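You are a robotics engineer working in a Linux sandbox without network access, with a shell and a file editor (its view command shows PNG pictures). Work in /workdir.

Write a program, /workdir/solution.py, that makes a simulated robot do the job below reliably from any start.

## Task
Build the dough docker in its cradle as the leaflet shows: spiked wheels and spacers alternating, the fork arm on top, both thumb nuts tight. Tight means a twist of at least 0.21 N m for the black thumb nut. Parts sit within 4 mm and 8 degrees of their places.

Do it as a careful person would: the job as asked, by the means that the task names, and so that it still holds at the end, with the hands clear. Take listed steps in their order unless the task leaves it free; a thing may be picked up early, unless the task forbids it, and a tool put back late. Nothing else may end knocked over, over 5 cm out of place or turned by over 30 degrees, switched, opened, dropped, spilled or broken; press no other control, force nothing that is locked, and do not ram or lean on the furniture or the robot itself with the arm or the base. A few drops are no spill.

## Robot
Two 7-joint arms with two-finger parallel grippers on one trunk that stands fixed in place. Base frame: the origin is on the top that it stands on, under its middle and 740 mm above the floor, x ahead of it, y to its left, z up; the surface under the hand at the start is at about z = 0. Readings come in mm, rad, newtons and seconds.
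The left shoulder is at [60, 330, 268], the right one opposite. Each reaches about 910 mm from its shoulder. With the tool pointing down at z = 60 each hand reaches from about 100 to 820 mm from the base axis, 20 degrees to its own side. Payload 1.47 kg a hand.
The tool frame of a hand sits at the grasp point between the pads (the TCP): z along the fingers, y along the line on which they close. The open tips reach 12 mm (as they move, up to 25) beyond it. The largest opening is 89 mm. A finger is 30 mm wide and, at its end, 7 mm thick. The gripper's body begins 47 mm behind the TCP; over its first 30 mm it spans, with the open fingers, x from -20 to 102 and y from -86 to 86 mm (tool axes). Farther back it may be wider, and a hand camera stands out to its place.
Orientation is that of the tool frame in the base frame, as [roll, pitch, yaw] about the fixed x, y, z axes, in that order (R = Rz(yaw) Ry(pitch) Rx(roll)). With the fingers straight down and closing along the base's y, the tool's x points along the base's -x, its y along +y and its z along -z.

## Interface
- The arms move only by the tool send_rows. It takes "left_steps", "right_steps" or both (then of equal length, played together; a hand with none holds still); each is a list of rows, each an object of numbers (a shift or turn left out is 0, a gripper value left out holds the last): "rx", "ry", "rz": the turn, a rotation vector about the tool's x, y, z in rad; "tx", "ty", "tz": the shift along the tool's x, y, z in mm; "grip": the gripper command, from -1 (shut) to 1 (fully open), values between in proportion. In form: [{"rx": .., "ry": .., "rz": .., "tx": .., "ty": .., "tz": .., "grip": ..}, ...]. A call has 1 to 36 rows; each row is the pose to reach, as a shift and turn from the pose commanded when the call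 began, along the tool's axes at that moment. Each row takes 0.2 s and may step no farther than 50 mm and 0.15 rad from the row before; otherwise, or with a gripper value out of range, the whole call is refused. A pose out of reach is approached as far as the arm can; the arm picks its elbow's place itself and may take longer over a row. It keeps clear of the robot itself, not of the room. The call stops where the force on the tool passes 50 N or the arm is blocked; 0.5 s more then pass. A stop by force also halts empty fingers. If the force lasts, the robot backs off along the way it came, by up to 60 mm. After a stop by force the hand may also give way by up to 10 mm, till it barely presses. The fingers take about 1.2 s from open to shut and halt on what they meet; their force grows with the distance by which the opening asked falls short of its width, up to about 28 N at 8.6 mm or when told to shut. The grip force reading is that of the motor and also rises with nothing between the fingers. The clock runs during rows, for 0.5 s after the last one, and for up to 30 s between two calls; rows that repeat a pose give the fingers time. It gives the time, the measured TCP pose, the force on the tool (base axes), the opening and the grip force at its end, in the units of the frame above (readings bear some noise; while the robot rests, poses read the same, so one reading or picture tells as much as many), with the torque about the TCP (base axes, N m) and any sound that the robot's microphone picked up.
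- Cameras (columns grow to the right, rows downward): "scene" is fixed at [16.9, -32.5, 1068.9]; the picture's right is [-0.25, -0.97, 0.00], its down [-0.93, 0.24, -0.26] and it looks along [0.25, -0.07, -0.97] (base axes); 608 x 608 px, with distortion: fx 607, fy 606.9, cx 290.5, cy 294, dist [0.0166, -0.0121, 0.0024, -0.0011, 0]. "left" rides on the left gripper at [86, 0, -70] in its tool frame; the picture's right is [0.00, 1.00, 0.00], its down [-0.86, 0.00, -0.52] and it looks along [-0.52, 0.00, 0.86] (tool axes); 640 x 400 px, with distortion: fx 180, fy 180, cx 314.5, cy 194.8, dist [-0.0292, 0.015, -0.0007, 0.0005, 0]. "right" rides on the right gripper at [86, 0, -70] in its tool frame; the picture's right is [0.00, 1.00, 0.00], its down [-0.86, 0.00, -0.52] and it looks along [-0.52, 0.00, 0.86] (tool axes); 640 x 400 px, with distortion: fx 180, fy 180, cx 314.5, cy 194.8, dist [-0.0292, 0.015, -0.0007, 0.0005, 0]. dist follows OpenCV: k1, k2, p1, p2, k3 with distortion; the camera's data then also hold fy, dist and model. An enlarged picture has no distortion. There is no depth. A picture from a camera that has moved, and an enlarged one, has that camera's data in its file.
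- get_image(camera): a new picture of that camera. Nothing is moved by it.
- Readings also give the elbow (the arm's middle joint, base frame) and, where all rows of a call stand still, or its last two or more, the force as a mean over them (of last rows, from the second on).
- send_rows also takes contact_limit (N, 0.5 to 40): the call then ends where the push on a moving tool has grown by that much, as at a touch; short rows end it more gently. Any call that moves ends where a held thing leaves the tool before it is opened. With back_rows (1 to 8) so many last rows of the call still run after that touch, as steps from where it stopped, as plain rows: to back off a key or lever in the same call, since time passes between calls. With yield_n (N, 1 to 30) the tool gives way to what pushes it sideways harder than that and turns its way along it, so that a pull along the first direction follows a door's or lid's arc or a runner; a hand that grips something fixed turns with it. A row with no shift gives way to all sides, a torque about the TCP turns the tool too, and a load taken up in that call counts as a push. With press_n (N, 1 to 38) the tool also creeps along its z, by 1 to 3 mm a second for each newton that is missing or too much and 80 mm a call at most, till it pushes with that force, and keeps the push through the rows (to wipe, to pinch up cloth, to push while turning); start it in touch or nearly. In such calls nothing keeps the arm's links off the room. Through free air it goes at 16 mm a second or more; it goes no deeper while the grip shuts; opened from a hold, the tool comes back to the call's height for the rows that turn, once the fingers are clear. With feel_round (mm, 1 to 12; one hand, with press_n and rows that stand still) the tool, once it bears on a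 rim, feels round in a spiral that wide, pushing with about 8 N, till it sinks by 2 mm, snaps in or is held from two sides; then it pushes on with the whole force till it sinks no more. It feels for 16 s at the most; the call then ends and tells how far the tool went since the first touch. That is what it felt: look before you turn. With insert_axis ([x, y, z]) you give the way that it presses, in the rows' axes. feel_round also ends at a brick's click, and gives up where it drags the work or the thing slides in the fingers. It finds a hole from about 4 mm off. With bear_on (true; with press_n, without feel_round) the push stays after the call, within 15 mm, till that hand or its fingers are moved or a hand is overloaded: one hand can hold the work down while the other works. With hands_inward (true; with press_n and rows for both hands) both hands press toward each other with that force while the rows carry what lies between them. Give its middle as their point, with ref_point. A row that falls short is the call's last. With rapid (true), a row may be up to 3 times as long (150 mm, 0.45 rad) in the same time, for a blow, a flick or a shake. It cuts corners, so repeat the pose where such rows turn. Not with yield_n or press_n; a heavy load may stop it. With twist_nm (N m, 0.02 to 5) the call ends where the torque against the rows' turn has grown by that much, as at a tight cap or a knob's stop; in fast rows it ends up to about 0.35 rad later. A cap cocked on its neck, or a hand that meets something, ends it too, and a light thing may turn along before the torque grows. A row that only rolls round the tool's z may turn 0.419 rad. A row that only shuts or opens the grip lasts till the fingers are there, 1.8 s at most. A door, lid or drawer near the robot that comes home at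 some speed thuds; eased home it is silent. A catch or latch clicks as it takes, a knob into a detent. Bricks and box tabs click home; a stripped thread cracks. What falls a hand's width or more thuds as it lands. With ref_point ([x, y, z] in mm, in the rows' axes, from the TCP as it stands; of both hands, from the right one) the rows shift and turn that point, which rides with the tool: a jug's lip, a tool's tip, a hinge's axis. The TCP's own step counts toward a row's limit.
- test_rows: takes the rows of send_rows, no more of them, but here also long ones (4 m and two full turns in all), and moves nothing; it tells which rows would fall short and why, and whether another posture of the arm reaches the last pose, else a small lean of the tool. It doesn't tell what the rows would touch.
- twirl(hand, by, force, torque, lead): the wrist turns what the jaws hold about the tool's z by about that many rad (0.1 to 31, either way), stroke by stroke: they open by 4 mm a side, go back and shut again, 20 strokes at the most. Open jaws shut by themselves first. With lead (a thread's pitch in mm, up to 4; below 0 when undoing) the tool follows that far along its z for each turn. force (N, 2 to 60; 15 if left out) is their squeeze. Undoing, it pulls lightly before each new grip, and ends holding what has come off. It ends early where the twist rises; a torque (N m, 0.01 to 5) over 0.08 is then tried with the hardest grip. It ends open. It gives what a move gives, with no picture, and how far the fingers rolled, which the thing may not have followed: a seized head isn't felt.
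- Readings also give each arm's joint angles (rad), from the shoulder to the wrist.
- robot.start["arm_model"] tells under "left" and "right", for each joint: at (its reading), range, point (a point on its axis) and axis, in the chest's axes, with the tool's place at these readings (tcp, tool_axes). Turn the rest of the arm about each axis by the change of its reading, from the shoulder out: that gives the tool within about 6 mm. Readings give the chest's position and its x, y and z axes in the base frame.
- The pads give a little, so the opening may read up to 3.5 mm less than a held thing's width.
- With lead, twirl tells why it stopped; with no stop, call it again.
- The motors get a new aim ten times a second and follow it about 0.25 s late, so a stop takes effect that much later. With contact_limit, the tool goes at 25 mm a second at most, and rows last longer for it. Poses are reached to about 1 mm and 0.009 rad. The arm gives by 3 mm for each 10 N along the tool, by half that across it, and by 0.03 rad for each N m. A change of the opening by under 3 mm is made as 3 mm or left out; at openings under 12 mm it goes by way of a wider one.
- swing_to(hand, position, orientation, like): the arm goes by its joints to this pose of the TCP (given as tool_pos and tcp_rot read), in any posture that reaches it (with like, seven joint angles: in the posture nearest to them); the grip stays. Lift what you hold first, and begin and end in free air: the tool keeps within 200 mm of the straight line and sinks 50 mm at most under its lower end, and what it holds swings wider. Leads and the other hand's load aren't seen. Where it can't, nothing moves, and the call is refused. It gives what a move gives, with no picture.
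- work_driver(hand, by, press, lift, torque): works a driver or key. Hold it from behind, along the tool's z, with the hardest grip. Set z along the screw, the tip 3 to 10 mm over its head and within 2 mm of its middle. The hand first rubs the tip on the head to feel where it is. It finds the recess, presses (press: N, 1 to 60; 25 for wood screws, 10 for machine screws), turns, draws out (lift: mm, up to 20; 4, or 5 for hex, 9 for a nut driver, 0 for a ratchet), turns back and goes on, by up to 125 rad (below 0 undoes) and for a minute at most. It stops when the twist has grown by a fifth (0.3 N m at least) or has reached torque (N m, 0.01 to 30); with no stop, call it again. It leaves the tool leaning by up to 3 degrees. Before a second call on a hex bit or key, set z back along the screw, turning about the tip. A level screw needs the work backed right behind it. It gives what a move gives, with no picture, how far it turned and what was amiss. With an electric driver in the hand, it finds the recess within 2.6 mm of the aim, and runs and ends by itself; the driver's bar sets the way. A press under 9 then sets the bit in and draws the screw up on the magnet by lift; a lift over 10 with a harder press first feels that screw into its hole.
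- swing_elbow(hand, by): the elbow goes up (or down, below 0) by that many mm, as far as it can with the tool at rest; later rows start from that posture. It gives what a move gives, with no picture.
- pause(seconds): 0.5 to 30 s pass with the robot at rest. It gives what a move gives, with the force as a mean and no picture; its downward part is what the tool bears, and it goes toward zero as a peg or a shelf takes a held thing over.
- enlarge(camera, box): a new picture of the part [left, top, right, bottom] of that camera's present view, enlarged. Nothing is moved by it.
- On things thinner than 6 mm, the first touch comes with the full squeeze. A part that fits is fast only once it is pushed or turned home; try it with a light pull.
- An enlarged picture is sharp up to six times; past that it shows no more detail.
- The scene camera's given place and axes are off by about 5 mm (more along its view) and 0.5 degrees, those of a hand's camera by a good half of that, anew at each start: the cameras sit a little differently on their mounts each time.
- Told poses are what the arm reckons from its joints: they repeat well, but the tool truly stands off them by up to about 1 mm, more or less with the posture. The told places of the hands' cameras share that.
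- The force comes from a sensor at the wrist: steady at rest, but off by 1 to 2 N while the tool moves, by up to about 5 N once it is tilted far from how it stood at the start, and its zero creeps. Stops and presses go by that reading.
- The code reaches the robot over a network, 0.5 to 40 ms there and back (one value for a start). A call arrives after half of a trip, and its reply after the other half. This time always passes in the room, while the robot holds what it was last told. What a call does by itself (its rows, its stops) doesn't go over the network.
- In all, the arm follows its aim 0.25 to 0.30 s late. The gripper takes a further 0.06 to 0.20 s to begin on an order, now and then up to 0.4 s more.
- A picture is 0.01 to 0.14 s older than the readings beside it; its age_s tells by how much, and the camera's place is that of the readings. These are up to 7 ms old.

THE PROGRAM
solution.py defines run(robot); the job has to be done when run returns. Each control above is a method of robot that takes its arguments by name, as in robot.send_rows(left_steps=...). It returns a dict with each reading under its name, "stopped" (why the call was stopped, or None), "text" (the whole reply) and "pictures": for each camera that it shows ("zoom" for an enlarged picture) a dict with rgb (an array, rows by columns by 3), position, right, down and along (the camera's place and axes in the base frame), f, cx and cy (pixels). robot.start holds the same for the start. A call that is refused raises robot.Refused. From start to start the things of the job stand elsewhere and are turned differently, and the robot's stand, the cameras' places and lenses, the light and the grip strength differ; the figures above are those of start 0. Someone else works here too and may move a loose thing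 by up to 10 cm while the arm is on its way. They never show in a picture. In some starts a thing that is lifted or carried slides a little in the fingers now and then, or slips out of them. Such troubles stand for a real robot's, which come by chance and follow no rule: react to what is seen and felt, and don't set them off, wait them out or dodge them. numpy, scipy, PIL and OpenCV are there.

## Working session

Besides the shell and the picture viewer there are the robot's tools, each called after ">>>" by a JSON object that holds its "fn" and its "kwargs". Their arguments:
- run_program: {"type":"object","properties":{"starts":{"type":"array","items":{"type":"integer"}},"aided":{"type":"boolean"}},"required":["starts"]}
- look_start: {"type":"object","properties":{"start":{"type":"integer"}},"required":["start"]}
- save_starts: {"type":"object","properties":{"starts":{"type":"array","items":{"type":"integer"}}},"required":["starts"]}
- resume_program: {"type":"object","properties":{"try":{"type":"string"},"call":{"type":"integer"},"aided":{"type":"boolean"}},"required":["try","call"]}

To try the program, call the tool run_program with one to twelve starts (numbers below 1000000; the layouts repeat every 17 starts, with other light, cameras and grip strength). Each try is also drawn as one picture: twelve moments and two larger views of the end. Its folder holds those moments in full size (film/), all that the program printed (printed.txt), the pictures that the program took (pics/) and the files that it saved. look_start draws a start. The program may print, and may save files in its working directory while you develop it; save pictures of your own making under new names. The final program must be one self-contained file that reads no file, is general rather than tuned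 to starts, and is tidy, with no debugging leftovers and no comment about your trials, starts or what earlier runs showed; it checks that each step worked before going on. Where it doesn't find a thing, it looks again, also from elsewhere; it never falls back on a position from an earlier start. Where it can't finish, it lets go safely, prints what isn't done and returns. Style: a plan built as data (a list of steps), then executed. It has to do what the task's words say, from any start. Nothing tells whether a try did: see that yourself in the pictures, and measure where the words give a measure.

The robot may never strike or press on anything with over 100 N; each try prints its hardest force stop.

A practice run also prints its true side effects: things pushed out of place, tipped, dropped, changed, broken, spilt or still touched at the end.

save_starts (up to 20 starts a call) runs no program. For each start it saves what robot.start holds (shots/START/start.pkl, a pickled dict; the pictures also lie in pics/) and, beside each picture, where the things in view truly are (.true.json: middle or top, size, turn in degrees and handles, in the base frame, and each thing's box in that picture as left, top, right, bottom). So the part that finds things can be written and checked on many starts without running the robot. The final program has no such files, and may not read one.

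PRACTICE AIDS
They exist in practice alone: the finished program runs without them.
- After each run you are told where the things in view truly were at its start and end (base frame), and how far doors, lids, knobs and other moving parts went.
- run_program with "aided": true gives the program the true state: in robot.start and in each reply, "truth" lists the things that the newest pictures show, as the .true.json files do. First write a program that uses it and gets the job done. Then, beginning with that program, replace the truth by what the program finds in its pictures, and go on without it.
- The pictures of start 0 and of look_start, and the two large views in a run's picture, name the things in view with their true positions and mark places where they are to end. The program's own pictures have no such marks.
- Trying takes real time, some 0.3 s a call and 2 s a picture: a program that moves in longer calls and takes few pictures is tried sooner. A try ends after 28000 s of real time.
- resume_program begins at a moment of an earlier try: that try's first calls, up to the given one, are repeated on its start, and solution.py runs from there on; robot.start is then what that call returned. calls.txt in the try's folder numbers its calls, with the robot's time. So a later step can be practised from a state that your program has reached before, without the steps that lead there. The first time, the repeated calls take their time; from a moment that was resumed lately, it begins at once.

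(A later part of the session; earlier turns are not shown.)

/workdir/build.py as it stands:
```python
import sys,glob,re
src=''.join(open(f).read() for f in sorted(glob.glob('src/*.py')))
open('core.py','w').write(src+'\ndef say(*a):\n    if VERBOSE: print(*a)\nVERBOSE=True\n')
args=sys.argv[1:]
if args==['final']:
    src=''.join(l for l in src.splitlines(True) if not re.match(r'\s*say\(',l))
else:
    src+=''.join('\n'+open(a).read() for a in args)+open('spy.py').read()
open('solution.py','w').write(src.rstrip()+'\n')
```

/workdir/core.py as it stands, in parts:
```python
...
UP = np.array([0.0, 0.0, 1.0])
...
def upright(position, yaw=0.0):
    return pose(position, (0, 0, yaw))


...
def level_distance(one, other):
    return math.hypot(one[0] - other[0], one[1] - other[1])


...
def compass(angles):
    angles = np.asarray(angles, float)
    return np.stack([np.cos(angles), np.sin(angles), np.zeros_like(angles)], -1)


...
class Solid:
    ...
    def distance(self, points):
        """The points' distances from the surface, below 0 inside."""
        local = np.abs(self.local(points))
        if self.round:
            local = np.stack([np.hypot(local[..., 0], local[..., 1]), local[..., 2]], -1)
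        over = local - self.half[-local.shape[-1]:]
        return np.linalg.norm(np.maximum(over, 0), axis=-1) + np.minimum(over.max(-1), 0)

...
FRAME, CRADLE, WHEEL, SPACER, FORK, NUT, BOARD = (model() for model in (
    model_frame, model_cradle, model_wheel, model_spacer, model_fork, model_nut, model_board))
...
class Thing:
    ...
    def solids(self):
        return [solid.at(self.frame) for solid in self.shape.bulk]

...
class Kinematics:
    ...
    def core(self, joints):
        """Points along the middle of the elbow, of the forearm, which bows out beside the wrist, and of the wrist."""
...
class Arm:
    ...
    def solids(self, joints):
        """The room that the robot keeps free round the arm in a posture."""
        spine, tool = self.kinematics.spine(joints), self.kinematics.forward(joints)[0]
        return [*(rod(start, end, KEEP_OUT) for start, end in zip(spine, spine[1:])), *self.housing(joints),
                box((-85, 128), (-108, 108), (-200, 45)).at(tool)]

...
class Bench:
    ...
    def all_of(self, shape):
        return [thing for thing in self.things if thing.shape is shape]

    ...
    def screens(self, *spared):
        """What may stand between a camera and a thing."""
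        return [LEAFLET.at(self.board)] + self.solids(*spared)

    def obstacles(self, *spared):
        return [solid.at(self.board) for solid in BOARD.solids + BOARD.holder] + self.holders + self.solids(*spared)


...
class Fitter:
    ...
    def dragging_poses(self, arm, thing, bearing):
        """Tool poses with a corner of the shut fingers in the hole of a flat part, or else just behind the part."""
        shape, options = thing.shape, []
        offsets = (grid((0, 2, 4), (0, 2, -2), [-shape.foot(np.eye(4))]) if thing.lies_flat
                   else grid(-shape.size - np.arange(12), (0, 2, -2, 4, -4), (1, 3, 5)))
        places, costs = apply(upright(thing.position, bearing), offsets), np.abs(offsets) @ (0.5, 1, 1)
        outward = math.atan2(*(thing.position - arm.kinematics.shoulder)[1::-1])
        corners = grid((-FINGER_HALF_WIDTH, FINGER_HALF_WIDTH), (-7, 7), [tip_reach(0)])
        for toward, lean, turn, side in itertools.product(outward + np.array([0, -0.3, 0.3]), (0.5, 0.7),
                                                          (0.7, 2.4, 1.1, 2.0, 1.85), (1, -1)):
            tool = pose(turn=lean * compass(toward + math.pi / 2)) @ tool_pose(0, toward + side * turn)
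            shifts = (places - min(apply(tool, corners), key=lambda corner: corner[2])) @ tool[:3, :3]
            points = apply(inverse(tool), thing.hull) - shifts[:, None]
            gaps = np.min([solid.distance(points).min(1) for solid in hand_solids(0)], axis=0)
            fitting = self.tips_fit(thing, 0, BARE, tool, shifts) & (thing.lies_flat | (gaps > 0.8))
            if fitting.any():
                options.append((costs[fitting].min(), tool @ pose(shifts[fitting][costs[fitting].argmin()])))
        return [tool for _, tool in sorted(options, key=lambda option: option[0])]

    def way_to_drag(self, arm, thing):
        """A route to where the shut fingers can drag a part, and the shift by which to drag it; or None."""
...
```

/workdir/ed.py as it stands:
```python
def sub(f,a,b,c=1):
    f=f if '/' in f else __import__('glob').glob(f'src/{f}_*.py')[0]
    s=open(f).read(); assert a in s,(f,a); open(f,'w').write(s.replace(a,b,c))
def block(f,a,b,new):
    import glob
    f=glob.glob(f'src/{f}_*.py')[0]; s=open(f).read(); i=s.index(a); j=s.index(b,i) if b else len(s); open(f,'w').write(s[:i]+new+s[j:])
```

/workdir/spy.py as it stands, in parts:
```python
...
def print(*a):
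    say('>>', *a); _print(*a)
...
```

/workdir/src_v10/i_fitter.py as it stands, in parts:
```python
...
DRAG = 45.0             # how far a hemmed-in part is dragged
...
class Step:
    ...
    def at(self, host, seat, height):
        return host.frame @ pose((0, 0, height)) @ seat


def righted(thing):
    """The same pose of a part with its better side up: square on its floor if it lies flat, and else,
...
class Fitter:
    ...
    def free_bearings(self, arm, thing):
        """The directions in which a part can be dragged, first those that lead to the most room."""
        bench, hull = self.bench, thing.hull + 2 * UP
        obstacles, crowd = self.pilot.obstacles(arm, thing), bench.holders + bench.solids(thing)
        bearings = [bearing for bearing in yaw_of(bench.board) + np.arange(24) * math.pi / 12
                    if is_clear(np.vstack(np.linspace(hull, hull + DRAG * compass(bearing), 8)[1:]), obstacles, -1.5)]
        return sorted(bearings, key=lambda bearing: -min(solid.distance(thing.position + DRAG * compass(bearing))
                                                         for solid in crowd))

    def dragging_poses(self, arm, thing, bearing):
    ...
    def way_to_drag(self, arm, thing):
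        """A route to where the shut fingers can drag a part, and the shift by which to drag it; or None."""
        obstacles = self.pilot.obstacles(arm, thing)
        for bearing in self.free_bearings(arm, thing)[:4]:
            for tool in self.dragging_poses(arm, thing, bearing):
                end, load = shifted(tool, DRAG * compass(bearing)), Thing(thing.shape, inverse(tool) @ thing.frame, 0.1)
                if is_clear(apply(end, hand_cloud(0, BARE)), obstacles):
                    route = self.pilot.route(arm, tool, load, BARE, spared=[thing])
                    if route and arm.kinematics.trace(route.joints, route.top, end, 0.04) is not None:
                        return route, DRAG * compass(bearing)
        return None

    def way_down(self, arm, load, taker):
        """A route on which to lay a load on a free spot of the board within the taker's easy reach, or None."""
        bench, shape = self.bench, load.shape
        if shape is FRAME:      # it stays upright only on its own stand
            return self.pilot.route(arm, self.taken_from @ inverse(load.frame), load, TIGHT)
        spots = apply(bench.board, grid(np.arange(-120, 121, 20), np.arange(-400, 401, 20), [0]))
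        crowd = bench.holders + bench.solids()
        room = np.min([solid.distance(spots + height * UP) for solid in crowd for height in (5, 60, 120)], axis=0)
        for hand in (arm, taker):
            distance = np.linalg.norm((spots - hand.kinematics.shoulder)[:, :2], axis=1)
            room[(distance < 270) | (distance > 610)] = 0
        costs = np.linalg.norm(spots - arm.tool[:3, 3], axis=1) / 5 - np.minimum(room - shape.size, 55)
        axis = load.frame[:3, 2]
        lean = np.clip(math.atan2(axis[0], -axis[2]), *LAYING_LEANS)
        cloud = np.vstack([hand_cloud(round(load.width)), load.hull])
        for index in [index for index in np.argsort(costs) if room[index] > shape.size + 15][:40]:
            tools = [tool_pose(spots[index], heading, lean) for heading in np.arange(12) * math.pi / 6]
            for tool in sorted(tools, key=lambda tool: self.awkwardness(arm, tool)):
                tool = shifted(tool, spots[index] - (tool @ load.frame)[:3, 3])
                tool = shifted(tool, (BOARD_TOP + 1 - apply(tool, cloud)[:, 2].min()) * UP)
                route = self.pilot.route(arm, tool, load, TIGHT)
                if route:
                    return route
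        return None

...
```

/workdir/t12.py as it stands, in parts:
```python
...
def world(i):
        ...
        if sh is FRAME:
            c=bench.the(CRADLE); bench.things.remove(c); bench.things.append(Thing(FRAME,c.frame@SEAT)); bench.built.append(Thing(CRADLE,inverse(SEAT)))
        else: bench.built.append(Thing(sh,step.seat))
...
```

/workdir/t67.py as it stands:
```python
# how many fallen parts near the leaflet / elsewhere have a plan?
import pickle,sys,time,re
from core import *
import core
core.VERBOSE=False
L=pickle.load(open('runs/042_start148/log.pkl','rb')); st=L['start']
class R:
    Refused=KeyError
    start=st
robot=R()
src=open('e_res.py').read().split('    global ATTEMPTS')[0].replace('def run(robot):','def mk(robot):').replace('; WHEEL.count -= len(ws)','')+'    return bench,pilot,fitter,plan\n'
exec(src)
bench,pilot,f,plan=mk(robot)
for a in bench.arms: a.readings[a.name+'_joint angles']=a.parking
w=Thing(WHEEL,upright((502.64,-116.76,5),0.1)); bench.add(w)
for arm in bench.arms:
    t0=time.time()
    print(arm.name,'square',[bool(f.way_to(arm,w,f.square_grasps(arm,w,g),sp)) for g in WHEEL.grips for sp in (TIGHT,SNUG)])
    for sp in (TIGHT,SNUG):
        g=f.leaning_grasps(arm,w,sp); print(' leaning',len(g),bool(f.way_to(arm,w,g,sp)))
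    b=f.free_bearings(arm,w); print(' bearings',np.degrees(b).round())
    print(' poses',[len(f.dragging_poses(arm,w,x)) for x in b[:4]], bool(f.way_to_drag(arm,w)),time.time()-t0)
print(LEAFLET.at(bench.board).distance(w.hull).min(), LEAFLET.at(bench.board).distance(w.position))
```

```bash
cd /workdir && cp -r src src_v11 && cat > e_tmp.py <<'EOF'
from ed import *
sub('i','''        for toward, lean, turn, side in itertools.product(outward + np.array([0, -0.3, 0.3]), (0.5, 0.7),
                                                          (0.7, 2.4, 1.1, 2.0, 1.85), (1, -1)):''','''        for toward, lean, turn, side in itertools.product(outward + np.array([0, -0.3, 0.3, -1.3, 1.3, -2.5, 2.5]),
                                                          (0.5, 0.7), (0.7, 2.4, 1.1, 2.0, 1.85), (1, -1)):''')
EOF
python3 e_tmp.py && python3 build.py && cat >> t67.py <<'EOF'
way=f.way_to_drag(bench.arms[0],w)
if way: print(way[0].goal, way[1])
EOF
OMP_NUM_THREADS=1 python3 t67.py
```

```text
right square [False, False, False, False]
 leaning 4 False
 leaning 4 False
 bearings [ -0. 345. 330. 315. 300. 285. 270.]
 poses [127, 135, 137, 138] True 27.015498161315918
left square [False, False, False, False]
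 leaning 4 False
 leaning 4 False
 bearings [ -0. 345. 330. 315. 300. 285. 270.]
 poses [121, 128, 134, 137] False 49.9075882434845
-0.6422790010021231 26.376335013384764
[[ 9.74278769e-01  4.06049822e-02  2.21657653e-01  5.11589178e+02]
 [-5.90729020e-02 -9.03212965e-01  4.25107906e-01 -1.21643153e+02]
 [ 2.17465565e-01 -4.27267569e-01 -8.77582562e-01  3.75562894e+01]
 [ 0.00000000e+00  0.00000000e+00  0.00000000e+00  1.00000000e+00]] [44.99993456 -0.07674341  0.        ]
```

```bash
cd /workdir && grep -H "DRAG" runs/03[2-9]*/trace.txt runs/04*/trace.txt | cut -c1-200; grep -H "^LAY" runs/03[68]*/trace.txt runs/041*/trace.txt | cut -c1-160; cat d2.py | head -40
```

```text
runs/032_start51/trace.txt:DRAG right [ 136.17 -402.17   10.42] [ -0.08 -45.     0.  ] [ 149.85 -387.05   38.39] [-0.32  0.56 -0.76] -117.0389422943901
runs/032_start51/trace.txt:DRAG right [ 128.73 -408.94    4.5 ] [ -0.08 -45.     0.  ] [ 124.75 -419.9    35.97] [-0.42  0.49 -0.76] 7.35562120646398
runs/036_start102/trace.txt:DRAG right [ 137.25 -400.95   14.31] [  0.07 -45.     0.  ] [ 153.08 -382.63   40.88] [-0.47  0.44 -0.76] 68.02455423458616
runs/036_start102/trace.txt:DRAG right [ 129.97 -408.71    4.5 ] [  0.07 -45.     0.  ] [ 126.12 -419.71   35.97] [-0.43  0.48 -0.76] 8.031876416250139
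runs/038_start119/trace.txt:DRAG right [ 137.69 -401.69   11.45] [ -0.18 -45.     0.  ] [ 152.23 -386.69   38.02] [-0.32  0.56 -0.76] 50.697501282005746
runs/038_start119/trace.txt:DRAG right [ 130.83 -410.08    4.5 ] [ -0.18 -45.     0.  ] [ 126.95 -421.07   35.97] [-0.43  0.48 -0.76] 7.886346539648956
runs/041_start136/trace.txt:DRAG right [ 138.52 -402.     11.93] [  0.04 -45.     0.  ] [ 152.35 -382.69   38.49] [-0.47  0.44 -0.76] 68.02266612934184
runs/041_start136/trace.txt:DRAG right [ 132.84 -409.57    4.5 ] [  0.04 -45.     0.  ] [ 129.15 -420.63   35.97] [-0.44  0.48 -0.76] 8.831793535230714
runs/036_start102/trace.txt:LAY [ 264.33 -510.23   19.51] tilt 0
runs/036_start102/trace.txt:LAY [ 184.43 -570.35   19.52] tilt 0
runs/036_start102/trace.txt:LAY [ 264.33 -510.23   19.53] tilt 0
runs/036_start102/trace.txt:LAY [223.35 109.71  23.3 ] tilt 0
runs/036_start103/trace.txt:LAY [ 315.1  -429.26   19.52] tilt 0
runs/036_start103/trace.txt:LAY [ 255.01 -529.2    19.54] tilt 0
runs/036_start103/trace.txt:LAY [255.59 130.8   24.45] tilt 11
runs/036_start104/trace.txt:LAY [ 333.51 -330.41   19.53] tilt 0
runs/036_start104/trace.txt:LAY [ 332.44 -370.39   19.55] tilt 0
runs/036_start104/trace.txt:LAY [ 459.36 -113.7    19.55] tilt 0
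runs/036_start104/trace.txt:LAY [242.65  12.15  23.34] tilt 0
runs/036_start104/trace.txt:LAY [242.65  12.15  24.74] tilt 0
runs/036_start105/trace.txt:LAY [ 274.6  -500.64   19.52] tilt 0
runs/036_start108/trace.txt:LAY [ 263.56 -511.21   19.54] tilt 0
runs/036_start108/trace.txt:LAY [ 183.59 -571.26   19.52] tilt 0
runs/036_start109/trace.txt:LAY [ 253.6  -531.11   19.52] tilt 0
runs/036_start109/trace.txt:LAY [255.21 128.89  23.66] tilt 0
runs/036_start111/trace.txt:LAY [ 324.59 -168.46   19.53] tilt 0
runs/036_start111/trace.txt:LAY [ 304.61 -188.49   19.54] tilt 0
runs/036_start111/trace.txt:LAY [ 304.61 -188.49   19.51] tilt 0
runs/036_start111/trace.txt:LAY [ 284.59 -168.52   23.45] tilt 0
runs/036_start111/trace.txt:LAY [ 244.53 -128.57   23.31] tilt 0
runs/036_start111/trace.txt:LAY [ 304.53 -128.49   23.31] tilt 0
runs/036_start112/trace.txt:LAY [ 313.12 -459.3    27.97] tilt 80
runs/036_start112/trace.txt:LAY [ 252.97 -519.16   19.53] tilt 0
runs/036_start112/trace.txt:LAY [ 313.12 -459.3    32.91] tilt 26
runs/036_start112/trace.txt:LAY [274.58 160.79  23.3 ] tilt 0
runs/036_start113/trace.txt:LAY [ 303.53 -210.1    19.52] tilt 0
runs/036_start113/trace.txt:LAY [ 303.53 -210.1    19.5 ] tilt 0
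runs/036_start113/trace.txt:LAY [ 303.63 -470.1    19.52] tilt 0
runs/036_start113/trace.txt:LAY [183.45   9.85  26.46] tilt 0
runs/036_start113/trace.txt:LAY [183.44  29.85  23.31] tilt 0
runs/036_start116/trace.txt:LAY [ 244.55 -129.56   19.52] tilt 0
runs/036_start116/trace.txt:LAY [ 244.55 -129.56   19.53] tilt 0
runs/036_start116/trace.txt:LAY [ 244.55 -129.56   19.51] tilt 0
runs/036_start116/trace.txt:LAY [184.4   10.37  23.3 ] tilt 0
runs/036_start116/trace.txt:LAY [184.4   10.37  23.3 ] tilt 0
runs/036_start117/trace.txt:LAY [ 234.17 -119.04   19.55] tilt 0
runs/036_start117/trace.txt:LAY [274.57 160.9   29.63] tilt 56
runs/036_start118/trace.txt:LAY [ 353.98 -369.67   22.65] tilt 0
runs/036_start118/trace.txt:LAY [ 353.98 -369.67   19.54] tilt 0
runs/036_start118/trace.txt:LAY [ 353.98 -369.67   19.54] tilt 0
runs/036_start118/trace.txt:LAY [ 353.98 -369.67   19.54] tilt 0
runs/036_start118/trace.txt:LAY [ 353.98 -369.67   19.54] tilt 0
runs/036_start118/trace.txt:LAY [ 353.98 -369.67   19.54] tilt 0
runs/036_start118/trace.txt:LAY [ 353.98 -369.67   19.54] tilt 0
runs/036_start118/trace.txt:LAY [ 353.98 -369.67   19.54] tilt 0
runs/036_start118/trace.txt:LAY [ 353.98 -369.67   19.54] tilt 0
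runs/036_start118/trace.txt:LAY [ 353.98 -369.67   19.54] tilt 0
runs/036_start118/trace.txt:LAY [ 353.98 -369.67   19.54] tilt 0
runs/036_start118/trace.txt:LAY [ 353.98 -369.67   19.54] tilt 0
runs/036_start118/trace.txt:LAY [ 353.98 -369.67   19.54] tilt 0
runs/038_start119/trace.txt:LAY [ 263.75 -510.32   19.52] tilt 0
runs/038_start119/trace.txt:LAY [ 203.51 -570.08   19.5 ] tilt 0
runs/038_start119/trace.txt:LAY [ 223.59 -550.16   19.51] tilt 0
runs/038_start119/trace.txt:LAY [226.18 109.83  23.32] tilt 0
runs/038_start120/trace.txt:LAY [ 315.2  -425.87   19.54] tilt 0
runs/038_start120/trace.txt:LAY [ 255.37 -525.97   19.5 ] tilt 0
runs/038_start120/trace.txt:LAY [254.25 134.03  24.46] tilt 11
runs/038_start122/trace.txt:LAY [ 274.2  -501.53   19.53] tilt 0
runs/038_start123/trace.txt:LAY [ 263.6  -510.65   19.51] tilt 0
runs/038_start123/trace.txt:LAY [ 263.55 -530.65   19.54] tilt 0
runs/038_start123/trace.txt:LAY [ 263.6  -510.65   19.51] tilt 0
runs/038_start123/trace.txt:LAY [ 183.45 -570.45   19.53] tilt 0
runs/038_start123/trace.txt:LAY [225.15 109.45  23.32] tilt 0
runs/038_start124/trace.txt:LAY [ 244.27 -530.79   19.52] tilt 0
runs/038_start124/trace.txt:LAY [224.26 109.2   23.33] tilt 0
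runs/038_start124/trace.txt:LAY [224.26 109.2   23.3 ] tilt 0
runs/038_start125/trace.txt:LAY [ 265.28 -511.48   19.55] tilt 0
runs/038_start125/trace.txt:LAY [ 185.12 -571.26   19.5 ] tilt 0
runs/038_start126/trace.txt:LAY [ 253.34 -530.66   19.5 ] tilt 0
runs/038_start126/trace.txt:LAY [254.8  129.33  25.19] tilt 0
runs/038_start127/trace.txt:LAY [ 264.95 -509.9    19.51] tilt 0
runs/038_start127/trace.txt:LAY [224.06 110.04  23.3 ] tilt 0
runs/038_start127/trace.txt:LAY [224.06 110.04  23.31] tilt 0
runs/038_start131/trace.txt:LAY [ 265.13 -529.37   19.53] tilt 0
runs/038_start131/trace.txt:LAY [ 265.13 -529.37   19.52] tilt 0
runs/038_start131/trace.txt:LAY [ 245.13 -529.43   19.51] tilt 0
runs/038_start131/trace.txt:LAY [223.19 110.51  23.31] tilt 0
runs/038_start131/trace.txt:LAY [223.19 110.51  23.32] tilt 0
runs/038_start132/trace.txt:LAY [ 266.46 -511.07   19.51] tilt 0
runs/038_start132/trace.txt:LAY [ 186.47 -571.08   19.51] tilt 0
runs/038_start132/trace.txt:LAY [226.34 108.92  23.32] tilt 0
runs/038_start134/trace.txt:LAY [ 233.94 -119.92   19.52] tilt 0
runs/038_start134/trace.txt:LAY [273.89 160.08  29.63] tilt 56
runs/038_start135/trace.txt:LAY [ 294.74 -469.78   19.52] tilt 0
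runs/038_start135/trace.txt:LAY [234.39  30.18  36.79] tilt 95
runs/038_start135/trace.txt:LAY [234.39  30.18  33.52] tilt 11
runs/041_start136/trace.txt:LAY [ 265.84 -510.12   19.51] tilt 0
runs/041_start136/trace.txt:LAY [ 185.9  -570.2    19.55] tilt 0
runs/041_start136/trace.txt:LAY [ 245.45 -110.14   23.24] tilt 1
runs/041_start136/trace.txt:LAY [ 185.9  -570.2    19.51] tilt 0
runs/041_start136/trace.txt:LAY [225.24 109.84  23.31] tilt 0
runs/041_start137/trace.txt:LAY [ 315.1  -430.22   19.52] tilt 0
runs/041_start137/trace.txt:LAY [ 315.1  -430.22   19.51] tilt 0
runs/041_start137/trace.txt:LAY [ 254.99 -530.16   19.55] tilt 0
runs/041_start137/trace.txt:LAY [ 475.46 -110.41   23.31] tilt 0
runs/041_start137/trace.txt:LAY [ 475.46 -110.41   23.3 ] tilt 0
runs/041_start137/trace.txt:LAY [ 475.46 -110.41   23.31] tilt 0
runs/041_start137/trace.txt:LAY [ 475.46 -110.41   23.31] tilt 0
runs/041_start137/trace.txt:LAY [ 475.46 -110.41   23.32] tilt 0
runs/041_start137/trace.txt:LAY [255.73 129.84  24.47] tilt 11
runs/041_start138/trace.txt:LAY [ 333.81 -310.35   19.5 ] tilt 0
runs/041_start138/trace.txt:LAY [ 313.78 -430.34   19.52] tilt 0
runs/041_start138/trace.txt:LAY [ 453.86 -130.38   19.52] tilt 0
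runs/041_start138/trace.txt:LAY [253.9    9.67  23.31] tilt 0
runs/041_start138/trace.txt:LAY [233.9    9.68  23.33] tilt 0
runs/041_start142/trace.txt:LAY [ 264.61 -510.14   19.53] tilt 0
runs/041_start142/trace.txt:LAY [ 184.66 -570.2    19.54] tilt 0
runs/041_start143/trace.txt:LAY [ 252.95 -531.67   19.53] tilt 0
runs/041_start143/trace.txt:LAY [255.43 128.32  23.34] tilt 0
runs/041_start145/trace.txt:LAY [ 324.87 -169.92   19.5 ] tilt 0
runs/041_start145/trace.txt:LAY [ 304.83 -189.88   19.51] tilt 0
runs/041_start145/trace.txt:LAY [ 304.83 -189.88   19.51] tilt 0
runs/041_start145/trace.txt:LAY [ 284.95 -129.83   23.31] tilt 0
runs/041_start145/trace.txt:LAY [ 304.95 -129.88   23.31] tilt 0
runs/041_start146/trace.txt:LAY [ 312.52 -441.39   27.98] tilt 80
runs/041_start146/trace.txt:LAY [ 252.54 -521.41   19.51] tilt 0
runs/041_start146/trace.txt:LAY [ 312.52 -441.39   37.48] tilt 11
runs/041_start146/trace.txt:LAY [272.35 158.59  23.32] tilt 0
runs/041_start147/trace.txt:LAY [ 304.14 -209.73   19.53] tilt 0
runs/041_start147/trace.txt:LAY [ 304.14 -209.73   19.5 ] tilt 0
runs/041_start147/trace.txt:LAY [ 303.95 -469.73   19.53] tilt 0
runs/041_start147/trace.txt:LAY [184.3   10.36  26.19] tilt 0
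runs/041_start147/trace.txt:LAY [184.3   10.36  23.3 ] tilt 0
runs/041_start148/trace.txt:LAY [ 263.85 -531.19   19.5 ] tilt 0
runs/041_start148/trace.txt:LAY [ 263.85 -531.19   19.53] tilt 0
runs/041_start148/trace.txt:LAY [ 243.85 -531.16   19.52] tilt 0
runs/041_start150/trace.txt:LAY [ 243.93 -129.53   19.53] tilt 0
runs/041_start150/trace.txt:LAY [ 243.93 -129.53   19.5 ] tilt 0
runs/041_start150/trace.txt:LAY [ 303.16 -469.66   19.52] tilt 0
runs/041_start150/trace.txt:LAY [184.02 -89.39  22.52] tilt 0
runs/041_start150/trace.txt:LAY [184.25  10.61  23.31] tilt 0
runs/041_start150/trace.txt:LAY [184.25  10.61  23.32] tilt 0
runs/041_start151/trace.txt:LAY [ 233.64 -120.34   19.51] tilt 0
runs/041_start151/trace.txt:LAY [273.98 159.61  29.61] tilt 56
runs/041_start152/trace.txt:LAY [ 294.07 -470.8    19.53] tilt 0
runs/041_start152/trace.txt:LAY [233.86  29.17  36.39] tilt 95
runs/041_start152/trace.txt:LAY [233.86  29.17  35.48] tilt 11
import pickle,glob,json,re,math,numpy as np,cv2
from PIL import Image
from dev import tile, truth, start
import core
from core import *
np.set_printoptions(precision=2,suppress=True,linewidth=200)
def load(run,st=None):
    f=sorted(glob.glob(f'runs/{run:03d}_start{"*" if st is None else st}/log.pkl'))[0]
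    D=pickle.load(open(f,'rb')); D['pics']={}
    for c in D['calls']:
        for k,p in c['reply']['pictures'].items():
            p['rgb']=cv2.imdecode(p['png'],1); p['cam']=c['args']['camera']; p['state']=c['state']; D['pics'][c['n']]=p
    return D
def view_old(D,n,mend=np.eye(4)):
    p=D['pics'][n]; c=p['cam']
    if c=='scene': return View(p)
    s=D['start']; T=pose(s[c+'_tool_pos'],Rotation.from_euler('xyz',s[c+'_tcp_rot']).as_rotvec())
    mount=inverse(T)@camera_frame(s['pictures'][c])
    return View(p,mend,camera_frame(p)@inverse(mount),p['state'][c+'_grip_width'])
def ortho(v,c,z,hx,hy,res,yaw=0,grid=None):
    xs=np.arange(-hx,hx,res); ys=np.arange(hy,-hy,-res); U,V=np.meshgrid(xs,ys)
    X=np.stack([c[0]+U*np.cos(yaw)-V*np.sin(yaw),c[1]+U*np.sin(yaw)+V*np.cos(yaw),0*U+z],-1)
    uv=v.project(X).astype(np.float32)
    im=np.clip(cv2.remap(v.rgb,uv[...,0],uv[...,1],cv2.INTER_CUBIC),0,255).astype(np.uint8)
    if grid:
        for g in np.arange(-2000,2000,grid):
            u=int(round((g+hx)/res)); w=int(round((hy-g)/res))
            if 0<=u<im.shape[1]: im[::4,u]=(255,0,0); cv2.putText(im,'%g'%g,(u+2,12),0,.4,(255,255,0))
            if 0<=w<im.shape[0]: im[w,::4]=(255,0,0); cv2.putText(im,'%g'%g,(2,w-2),0,.4,(255,255,0))
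    return im
def F(i): return np.array([t for t in truth(i%17) if t['name']=='docker frame'][0]['centre'])
def label(im,s):
    im=np.ascontiguousarray(im); cv2.putText(im,str(s),(4,im.shape[0]-6),0,.5,(0,255,0),1); return im
```

```bash
cd /workdir && cat > t68.py <<'EOF'
# layout 0 drag plans
import sys,time
from t12 import *
core.VERBOSE=False
bench,pilot,f=world(0)
for t in bench.all_of(SPACER):
    if level_distance(t.position,(137,-402))<15: w=t
arm=bench.arms[0]
for P in (w.frame, upright((130.8,-410,4.5))):
    w.frame=P; w.frame=righted(w); t0=time.time()
    print(np.degrees(f.free_bearings(arm,w)).round())
    way=f.way_to_drag(arm,w); print(way and (way[0].goal[:3,3],way[0].goal[:3,2],way[1]),time.time()-t0)
EOF
sed -i 's/c.frame@SEAT/c.frame@pose(-FOOT)/; s/inverse(SEAT)/pose(FOOT)/' t12.py
export OMP_NUM_THREADS=1
cp src/i_fitter.py /tmp/i_new.py; cp src_v11/i_fitter.py src/i_fitter.py; python3 build.py; python3 t68.py; cp /tmp/i_new.py src/i_fitter.py
cat > e_tmp.py <<'EOF'
from ed import *
sub('g','''    def obstacles(self, *spared):
        return [solid.at(self.board)''','''    def room_above(self, spots, *spared):
        """How far the air that a hand needs above each spot keeps from the things around."""
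        crowd = self.holders + self.screens(*spared)
        return np.min([solid.distance(spots + height * UP) for solid in crowd for height in (5, 60, 120)], axis=0)

    def obstacles(self, *spared):
        return [solid.at(self.board)''')
sub('i','''        obstacles, crowd = self.pilot.obstacles(arm, thing), bench.holders + bench.solids(thing)
''','''        obstacles = self.pilot.obstacles(arm, thing)
''')
sub('i','''        return sorted(bearings, key=lambda bearing: -min(solid.distance(thing.position + DRAG * compass(bearing))
                                                         for solid in crowd))
''','''        return sorted(bearings, key=lambda bearing: -bench.room_above(thing.position + DRAG * compass(bearing), thing))
''')
sub('i','''        crowd = bench.holders + bench.solids()
        room = np.min([solid.distance(spots + height * UP) for solid in crowd for height in (5, 60, 120)], axis=0)
''','''        room = bench.room_above(spots)
''')
EOF
python3 e_tmp.py; python3 build.py; python3 t68.py; python3 t67.py
```

```text
[270. 255. 240. 225. 210.]
(array([ 151.86, -382.72,   38.56]), array([-0.47,  0.44, -0.76]), array([ -0., -45.,   0.])) 15.309981346130371
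[270. 255. 240. 225. 210. 195.]
(array([ 126.93, -421.  ,   35.97]), array([-0.43,  0.48, -0.76]), array([ -0., -45.,   0.])) 1.924755334854126
[270. 255. 240. 225. 210.]
(array([ 151.86, -382.72,   38.56]), array([-0.47,  0.44, -0.76]), array([ -0., -45.,   0.])) 33.32334041595459
[270. 255. 240. 225. 210. 195.]
(array([ 126.93, -421.  ,   35.97]), array([-0.43,  0.48, -0.76]), array([ -0., -45.,   0.])) 3.030078411102295
right square [False, False, False, False]
 leaning 4 False
 leaning 4 False
 bearings [300. 285. 315. 270. 330. 345.  -0.]
 poses [138, 138, 138, 138] True 28.881274938583374
left square [False, False, False, False]
 leaning 4 False
 leaning 4 False
 bearings [300. 285. 315. 270. 330. 345.  -0.]
 poses [137, 137, 137, 134] False 47.308515310287476
-0.6422790010021231 26.376335013384764
[[ 9.74278769e-01  4.06049822e-02  2.21657653e-01  5.11589178e+02]
 [-5.90729020e-02 -9.03212965e-01  4.25107906e-01 -1.21643153e+02]
 [ 2.17465565e-01 -4.27267569e-01 -8.77582562e-01  3.75562894e+01]
 [ 0.00000000e+00  0.00000000e+00  0.00000000e+00  1.00000000e+00]] [ 22.43350553 -39.00945821   0.        ]
```

```bash
cd /workdir && python3 build.py e_res.py && head -3 runs/042_start148/calls.txt
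```

```text
1 0.1 s get_image
2 0.2 s get_image
3 0.2 s get_image
```

>>> {"fn": "resume_program", "kwargs": {"try": "041_start148", "call": 323}}

```text
start 148: the program ran to its end; ended at 885 s after 70 calls; force stops 0; side effects: none; picture: runs/043_start148/film.png
truly, at the start (base frame, mm): docker cradle middle [324.0, -185.0, 56.0], turned 177.0 degrees; docker frame middle [420.0, -465.0, 95.0], turned -90.0 degrees; spiked wheel middle [405.0, 20.0, 31.0], turned -90.0 degrees; spacer middle [388.0, -314.0, 19.0], turned -99.0 degrees; spiked wheel middle [405.0, 108.0, 31.0], turned -90.0 degrees; spacer middle [289.0, -426.0, 19.0], turned 47.0 degrees; spiked wheel middle [405.0, 196.0, 31.0], turned -90.0 degrees; spacer middle [309.0, -541.0, 19.0], turned 11.0 degrees; spiked wheel middle [315.0, 20.0, 31.0], turned -90.0 degrees; spacer middle [193.0, -481.0, 19.0], turned -128.0 degrees; spiked wheel middle [315.0, 108.0, 31.0], turned -90.0 degrees; spacer middle [173.0, -379.0, 19.0], turned 54.0 degrees; spiked wheel middle [315.0, 196.0, 31.0], turned -90.0 degrees; spacer middle [214.0, -427.0, 19.0], turned -108.0 degrees; spiked wheel middle [225.0, 20.0, 31.0], turned -90.0 degrees; fork arm middle [361.0, -460.0, 29.0], turned -90.0 degrees
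truly, at the end (base frame, mm): docker cradle middle [324.0, -185.0, 56.0], turned 177.0 degrees; docker frame middle [304.0, -184.0, 100.0], turned 177.0 degrees; spiked wheel middle [388.0, -189.0, 77.0], turned -2.0 degrees; spiked wheel middle [405.0, 108.0, 31.0], turned -90.0 degrees; spiked wheel middle [405.0, 196.0, 31.0], turned -90.0 degrees; spacer middle [389.0, -189.0, 86.0], turned 156.0 degrees; spiked wheel middle [388.0, -188.0, 39.0], turned -3.0 degrees; spacer middle [193.0, -481.0, 19.0], turned -128.0 degrees; spiked wheel middle [389.0, -189.0, 96.0], turned 85.0 degrees; spacer middle [173.0, -379.0, 19.0], turned 54.0 degrees; spiked wheel middle [315.0, 196.0, 31.0], turned -90.0 degrees; spacer middle [214.0, -427.0, 19.0], turned -108.0 degrees; spiked wheel middle [388.0, -189.0, 58.0], turned -32.0 degrees; fork arm middle [361.0, -460.0, 29.0], turned -90.0 degrees; black thumb nut middle [213.0, 198.0, 23.0], turned -173.0 degrees; black thumb nut middle [162.0, 224.0, 23.0], turned -130.0 degrees
Trouble with the spiked wheel 4 on the axle: the spiked wheel slipped out of the fingers.
spiked wheel 4 on the axle True
```

```bash
cd /workdir && grep -v "enlarge\|^hints" runs/043*/trace.txt | cut -c1-220 | head -70
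```

```text
#4 698s swing r  [418.1, -111.1, 290.2] F [0.1, 0.3, 0.6] M [-0.04, 0.01, 0.01] w 66.8 0.1
#6 702s swing r  [456.8, -117.2, 254.4] F [-0.1, 0.2, 0.4] M [-0.03, -0.02, 0.0] w 66.8 0.0
#8 706s swing r  [429.8, -159.9, 254.8] F [-0.2, 0.4, 0.5] M [-0.05, -0.03, 0.01] w 66.8 0.0
EXAMINE spiked wheel 0.77 [ 502.91 -116.98    4.82] yaw 6.0 tilt 0.5
DRAG right [ 502.91 -116.98    5.  ] [ 22.43 -39.01   0.  ] [ 511.86 -121.87   37.56] [ 0.22  0.42 -0.88] -177.46252456038283
#10 740s swing r  [463.1, -215.3, 255.8] F [-0.3, 0.8, 0.9] M [-0.17, -0.02, -0.02] w 66.8 0.2
#11 742s send_ r  [462.9, -215.4, 255.5] F [-0.4, 0.9, 0.7] M [-0.17, -0.04, -0.03] w 0.0 20.9
#12 751s send_ r {'contact_limit': 7.0} [511.8, -122.1, 62.8] F [-0.4, 1.0, 0.8] M [-0.18, -0.04, -0.03] w 0.0 20.8
#13 754s send_ r {'contact_limit': 2.0} [511.9, -121.6, 41.6] F [-0.5, 1.2, 0.6] M [-0.19, -0.05, -0.04] w 0.0 20.6
#14 756s send_ r {'contact_limit': 2.0} [512.1, -121.5, 35.2] F [-0.2, 1.0, 0.9] M [-0.15, -0.02, -0.02] w 0.0 20.5 stopped in row 9 (right hand): the force on the tool changed by as much as was asked; the commanded pose
#15 761s send_ r {'contact_limit': 6.0} [534.0, -160.7, 35.8] F [-0.7, 1.7, 3.1] M [-0.1, -0.01, -0.03] w 0.0 21.0
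#16 763s send_ r {'contact_limit': 7.0} [533.6, -160.6, 59.9] F [-0.3, 0.9, 0.5] M [-0.14, -0.03, -0.03] w 0.0 20.6
#17 766s send_ r  [484.3, -256.6, 256.4] F [-0.3, 1.0, 0.8] M [-0.18, -0.02, -0.03] w 0.0 20.5
#18 767s swing r  [518.1, -247.1, 290.2] F [-0.6, 0.1, 0.4] M [-0.02, -0.1, 0.01] w 0.0 20.6
#20 771s swing r  [476.5, -150.2, 255.3] F [-0.3, 0.1, 0.5] M [-0.02, -0.05, 0.01] w 0.0 20.4
#22 775s swing r  [425.7, -202.3, 255.2] F [-0.6, 0.0, 0.1] M [0.0, -0.09, 0.01] w 0.0 20.8
EXAMINE spiked wheel 0.79 [ 523.4  -151.17    4.6 ] yaw 5.6 tilt 0.4
PICK right spiked wheel [ 523.4  -151.17    5.  ] heading -159 tilt 15 [-6.   -0.   19.81] 54.7
#24 787s swing r  [524.0, -151.6, 253.7] F [-0.6, 0.3, 0.7] M [-0.05, -0.05, 0.01] w 0.0 20.2
#25 789s send_ r  [523.9, -151.6, 253.5] F [-0.7, 0.1, 0.4] M [-0.01, -0.09, 0.01] w 66.4 0.0
follow spiked wheel 0.74 [ 523.06 -151.12    4.99] by [-0.34  0.05 -0.01] [ 0.02 -0.02 -0.1 ]
#27 797s send_ r {'contact_limit': 7.0} [523.2, -150.4, 70.6] F [-0.8, 0.1, 0.5] M [-0.01, -0.09, 0.02] w 66.4 0.1
follow spiked wheel 0.78 [ 523.12 -151.14    4.85] by [ 0.05 -0.02 -0.14] [-0.11  0.23 -0.03]
#29 799s send_ r {'contact_limit': 7.0} [524.3, -150.7, 50.3] F [-0.6, 0.2, 0.6] M [-0.03, -0.06, 0.01] w 66.4 0.0
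#30 802s send_ r {'contact_limit': 5.0} [523.9, -150.7, 25.6] F [-0.8, 0.0, 0.5] M [0.0, -0.09, 0.02] w 66.4 0.0
#31 803s send_ r  [524.2, -150.6, 26.4] F [-0.6, 0.2, 1.7] M [-0.03, -0.08, 0.01] w 54.8 27.0
#32 805s send_ r {'contact_limit': 7.0} [523.5, -150.7, 50.0] F [-0.8, -0.1, 0.4] M [0.02, -0.09, 0.02] w 54.8 26.8
#33 807s send_ r  [524.3, -150.4, 252.6] F [-0.2, -0.5, 0.7] M [0.05, 0.0, 0.02] w 54.8 26.5
LAY [404.63 -71.43  20.01] tilt 0
#34 812s swing r  [405.7, -70.8, 253.1] F [-0.4, 0.5, 0.6] M [-0.08, -0.04, 0.0] w 54.8 26.9
#35 817s send_ r {'contact_limit': 7.0} [405.4, -70.3, 136.8] F [-0.4, 0.3, 0.7] M [-0.05, -0.04, 0.01] w 37.2 1.2 stopped in row 12 (right hand): the held thing left the tool; the commanded pose is now the measured one
#36 818s send_ r  [405.4, -70.3, 136.4] F [-0.4, 0.0, 0.5] M [-0.01, -0.04, 0.02] w 66.8 0.0
>> Trouble with the spiked wheel 4 on the axle: the spiked wheel slipped out of the fingers.
#37 820s send_ r {'contact_limit': 7.0} [405.3, -70.2, 162.2] F [-0.2, 0.3, 0.2] M [-0.05, -0.03, 0.01] w 66.8 0.2
#38 821s send_ r  [405.4, -70.4, 251.7] F [-0.7, 0.3, 0.7] M [-0.05, -0.08, 0.0] w 66.8 0.0
#39 824s swing r  [409.4, -180.3, 290.4] F [-0.2, 0.2, 0.4] M [-0.03, -0.04, 0.01] w 66.8 0.0
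#41 827s swing r  [349.2, -80.0, 255.0] F [-0.2, 0.0, 0.2] M [-0.01, -0.04, 0.02] w 66.8 0.1
#43 831s swing r  [298.1, -132.0, 255.2] F [-0.3, 0.4, 0.5] M [-0.07, -0.05, 0.02] w 66.8 0.1
EXAMINE spiked wheel 0.91 [395.82 -80.98  19.33] yaw 9.6 tilt 0.2
PICK right spiked wheel [395.82 -80.98  19.  ] heading -155 tilt 0 [ 0.   -0.   18.81] 54.7
#45 836s swing r  [396.5, -81.0, 250.3] F [-0.1, 0.2, 0.2] M [-0.05, -0.02, 0.02] w 66.8 0.1
#46 837s send_ r  [395.9, -80.2, 250.2] F [-0.3, 0.3, 0.2] M [-0.05, -0.05, 0.01] w 74.8 0.1
follow spiked wheel 0.9 [395.71 -80.83  19.03] by [-0.11  0.16  0.03] [-0.06  0.15 -0.01]
#48 844s send_ r {'contact_limit': 7.0} [395.8, -81.2, 82.7] F [-0.2, 0.2, 0.1] M [-0.04, -0.04, 0.01] w 74.8 0.0
follow spiked wheel 0.86 [395.79 -80.89  19.22] by [ 0.08 -0.06  0.19] [-0.03  0.16 -0.02]
#50 846s send_ r {'contact_limit': 7.0} [395.6, -81.2, 62.9] F [-0.2, 0.3, 0.3] M [-0.05, -0.03, 0.02] w 74.8 0.0
#51 848s send_ r {'contact_limit': 5.0} [396.0, -80.8, 37.8] F [-0.2, 0.3, 0.6] M [-0.05, -0.05, 0.01] w 74.8 0.0
#52 850s send_ r  [395.7, -80.9, 37.7] F [-0.4, 0.2, 0.9] M [-0.04, -0.08, 0.02] w 54.8 27.6
#53 852s send_ r {'contact_limit': 7.0} [396.0, -80.5, 63.6] F [-0.2, 0.2, 0.0] M [-0.03, -0.03, 0.01] w 54.8 27.1
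#54 854s send_ r  [396.5, -81.0, 250.7] F [-0.2, 0.0, 0.4] M [-0.01, -0.04, 0.01] w 54.8 27.6
#55 858s swing r  [470.2, -212.5, 249.3] F [-0.2, 0.1, 0.1] M [-0.02, -0.03, 0.01] w 54.8 27.0
follow frame 0.84 [ 303.31 -183.83   22.83] by [-0.02  0.31  0.03] [-0.1   0.11 -0.2 ]
#57 860s send_ r  [388.2, -188.5, 249.8] F [-0.2, 0.4, 0.3] M [-0.07, -0.05, 0.02] w 54.8 27.0
#58 861s send_ r {'contact_limit': 7.0} [388.3, -188.9, 216.5] F [-0.5, 0.1, 0.2] M [-0.04, -0.08, 0.02] w 54.8 26.8
follow frame 0.84 [ 303.29 -183.85   22.79] by [-0.02 -0.02 -0.04] [ 0.04  0.   -0.05]
held 0.78 [ 0.95 -0.46 18.62] by [ 0.83 -0.48  0.14] [-0.09 -0.13 -0.11]
#60 863s send_ r {'contact_limit': 7.0} [389.1, -189.5, 209.2] F [-0.5, 0.2, 0.2] M [-0.04, -0.08, 0.02] w 54.8 27.0
#61 866s send_ r {'contact_limit': 4.0} [389.2, -189.4, 183.2] F [-0.2, 0.2, 0.3] M [-0.05, -0.04, 0.01] w 54.8 27.2 stopped in row 15 (right hand): the force on the tool changed by as much as was asked; the commanded po
height 68.63 of 23.0 0.0 (-0.2, 0) at [-0.48  0.02]
#62 868s send_ r {'contact_limit': 7.0} [388.6, -189.4, 216.1] F [-0.4, 0.1, -0.1] M [-0.03, -0.07, 0.01] w 54.8 27.9
follow frame 0.8 [ 302.97 -183.76   22.98] by [-0.32  0.09  0.19] [-0.16 -0.17  0.02]
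held 0.78 [ 0.39 -0.38 18.27] by [-0.57  0.08 -0.35] [-0.03  0.3  -0.02]
#64 870s send_ r {'contact_limit': 7.0} [388.6, -188.5, 209.0] F [-0.2, 0.2, 0.3] M [-0.03, -0.05, 0.02] w 54.8 27.0
#65 878s send_ r {'contact_limit': 4.0} [388.4, -188.2, 137.6] F [-0.4, 0.3, 0.2] M [-0.05, -0.08, 0.01] w 54.8 27.1
height 23.43 of 23.3 0.0 (0.6, 0) at [0.45 0.26]
#66 879s send_ r  [388.5, -188.2, 137.6] F [-0.3, 0.4, 0.3] M [-0.07, -0.06, 0.01] w 66.8 0.0
#67 880s send_ r {'contact_limit': 7.0} [388.0, -188.2, 163.0] F [-0.3, 0.1, 0.4] M [-0.03, -0.06, 0.01] w 66.8 0.1
#68 882s send_ r  [387.7, -188.1, 246.9] F [-0.1, 0.1, 0.1] M [-0.02, -0.02, 0.01] w 66.8 0.2
CHECK spiked wheel 4 on the axle 0.72 [-0.22 -0.45  0.01] [-0.06  0.06 -1.49]
>> spiked wheel 4 on the axle True
```

```bash
cd /workdir && python3 build.py && cp -r src src_v12
```

```text
(no output)
```

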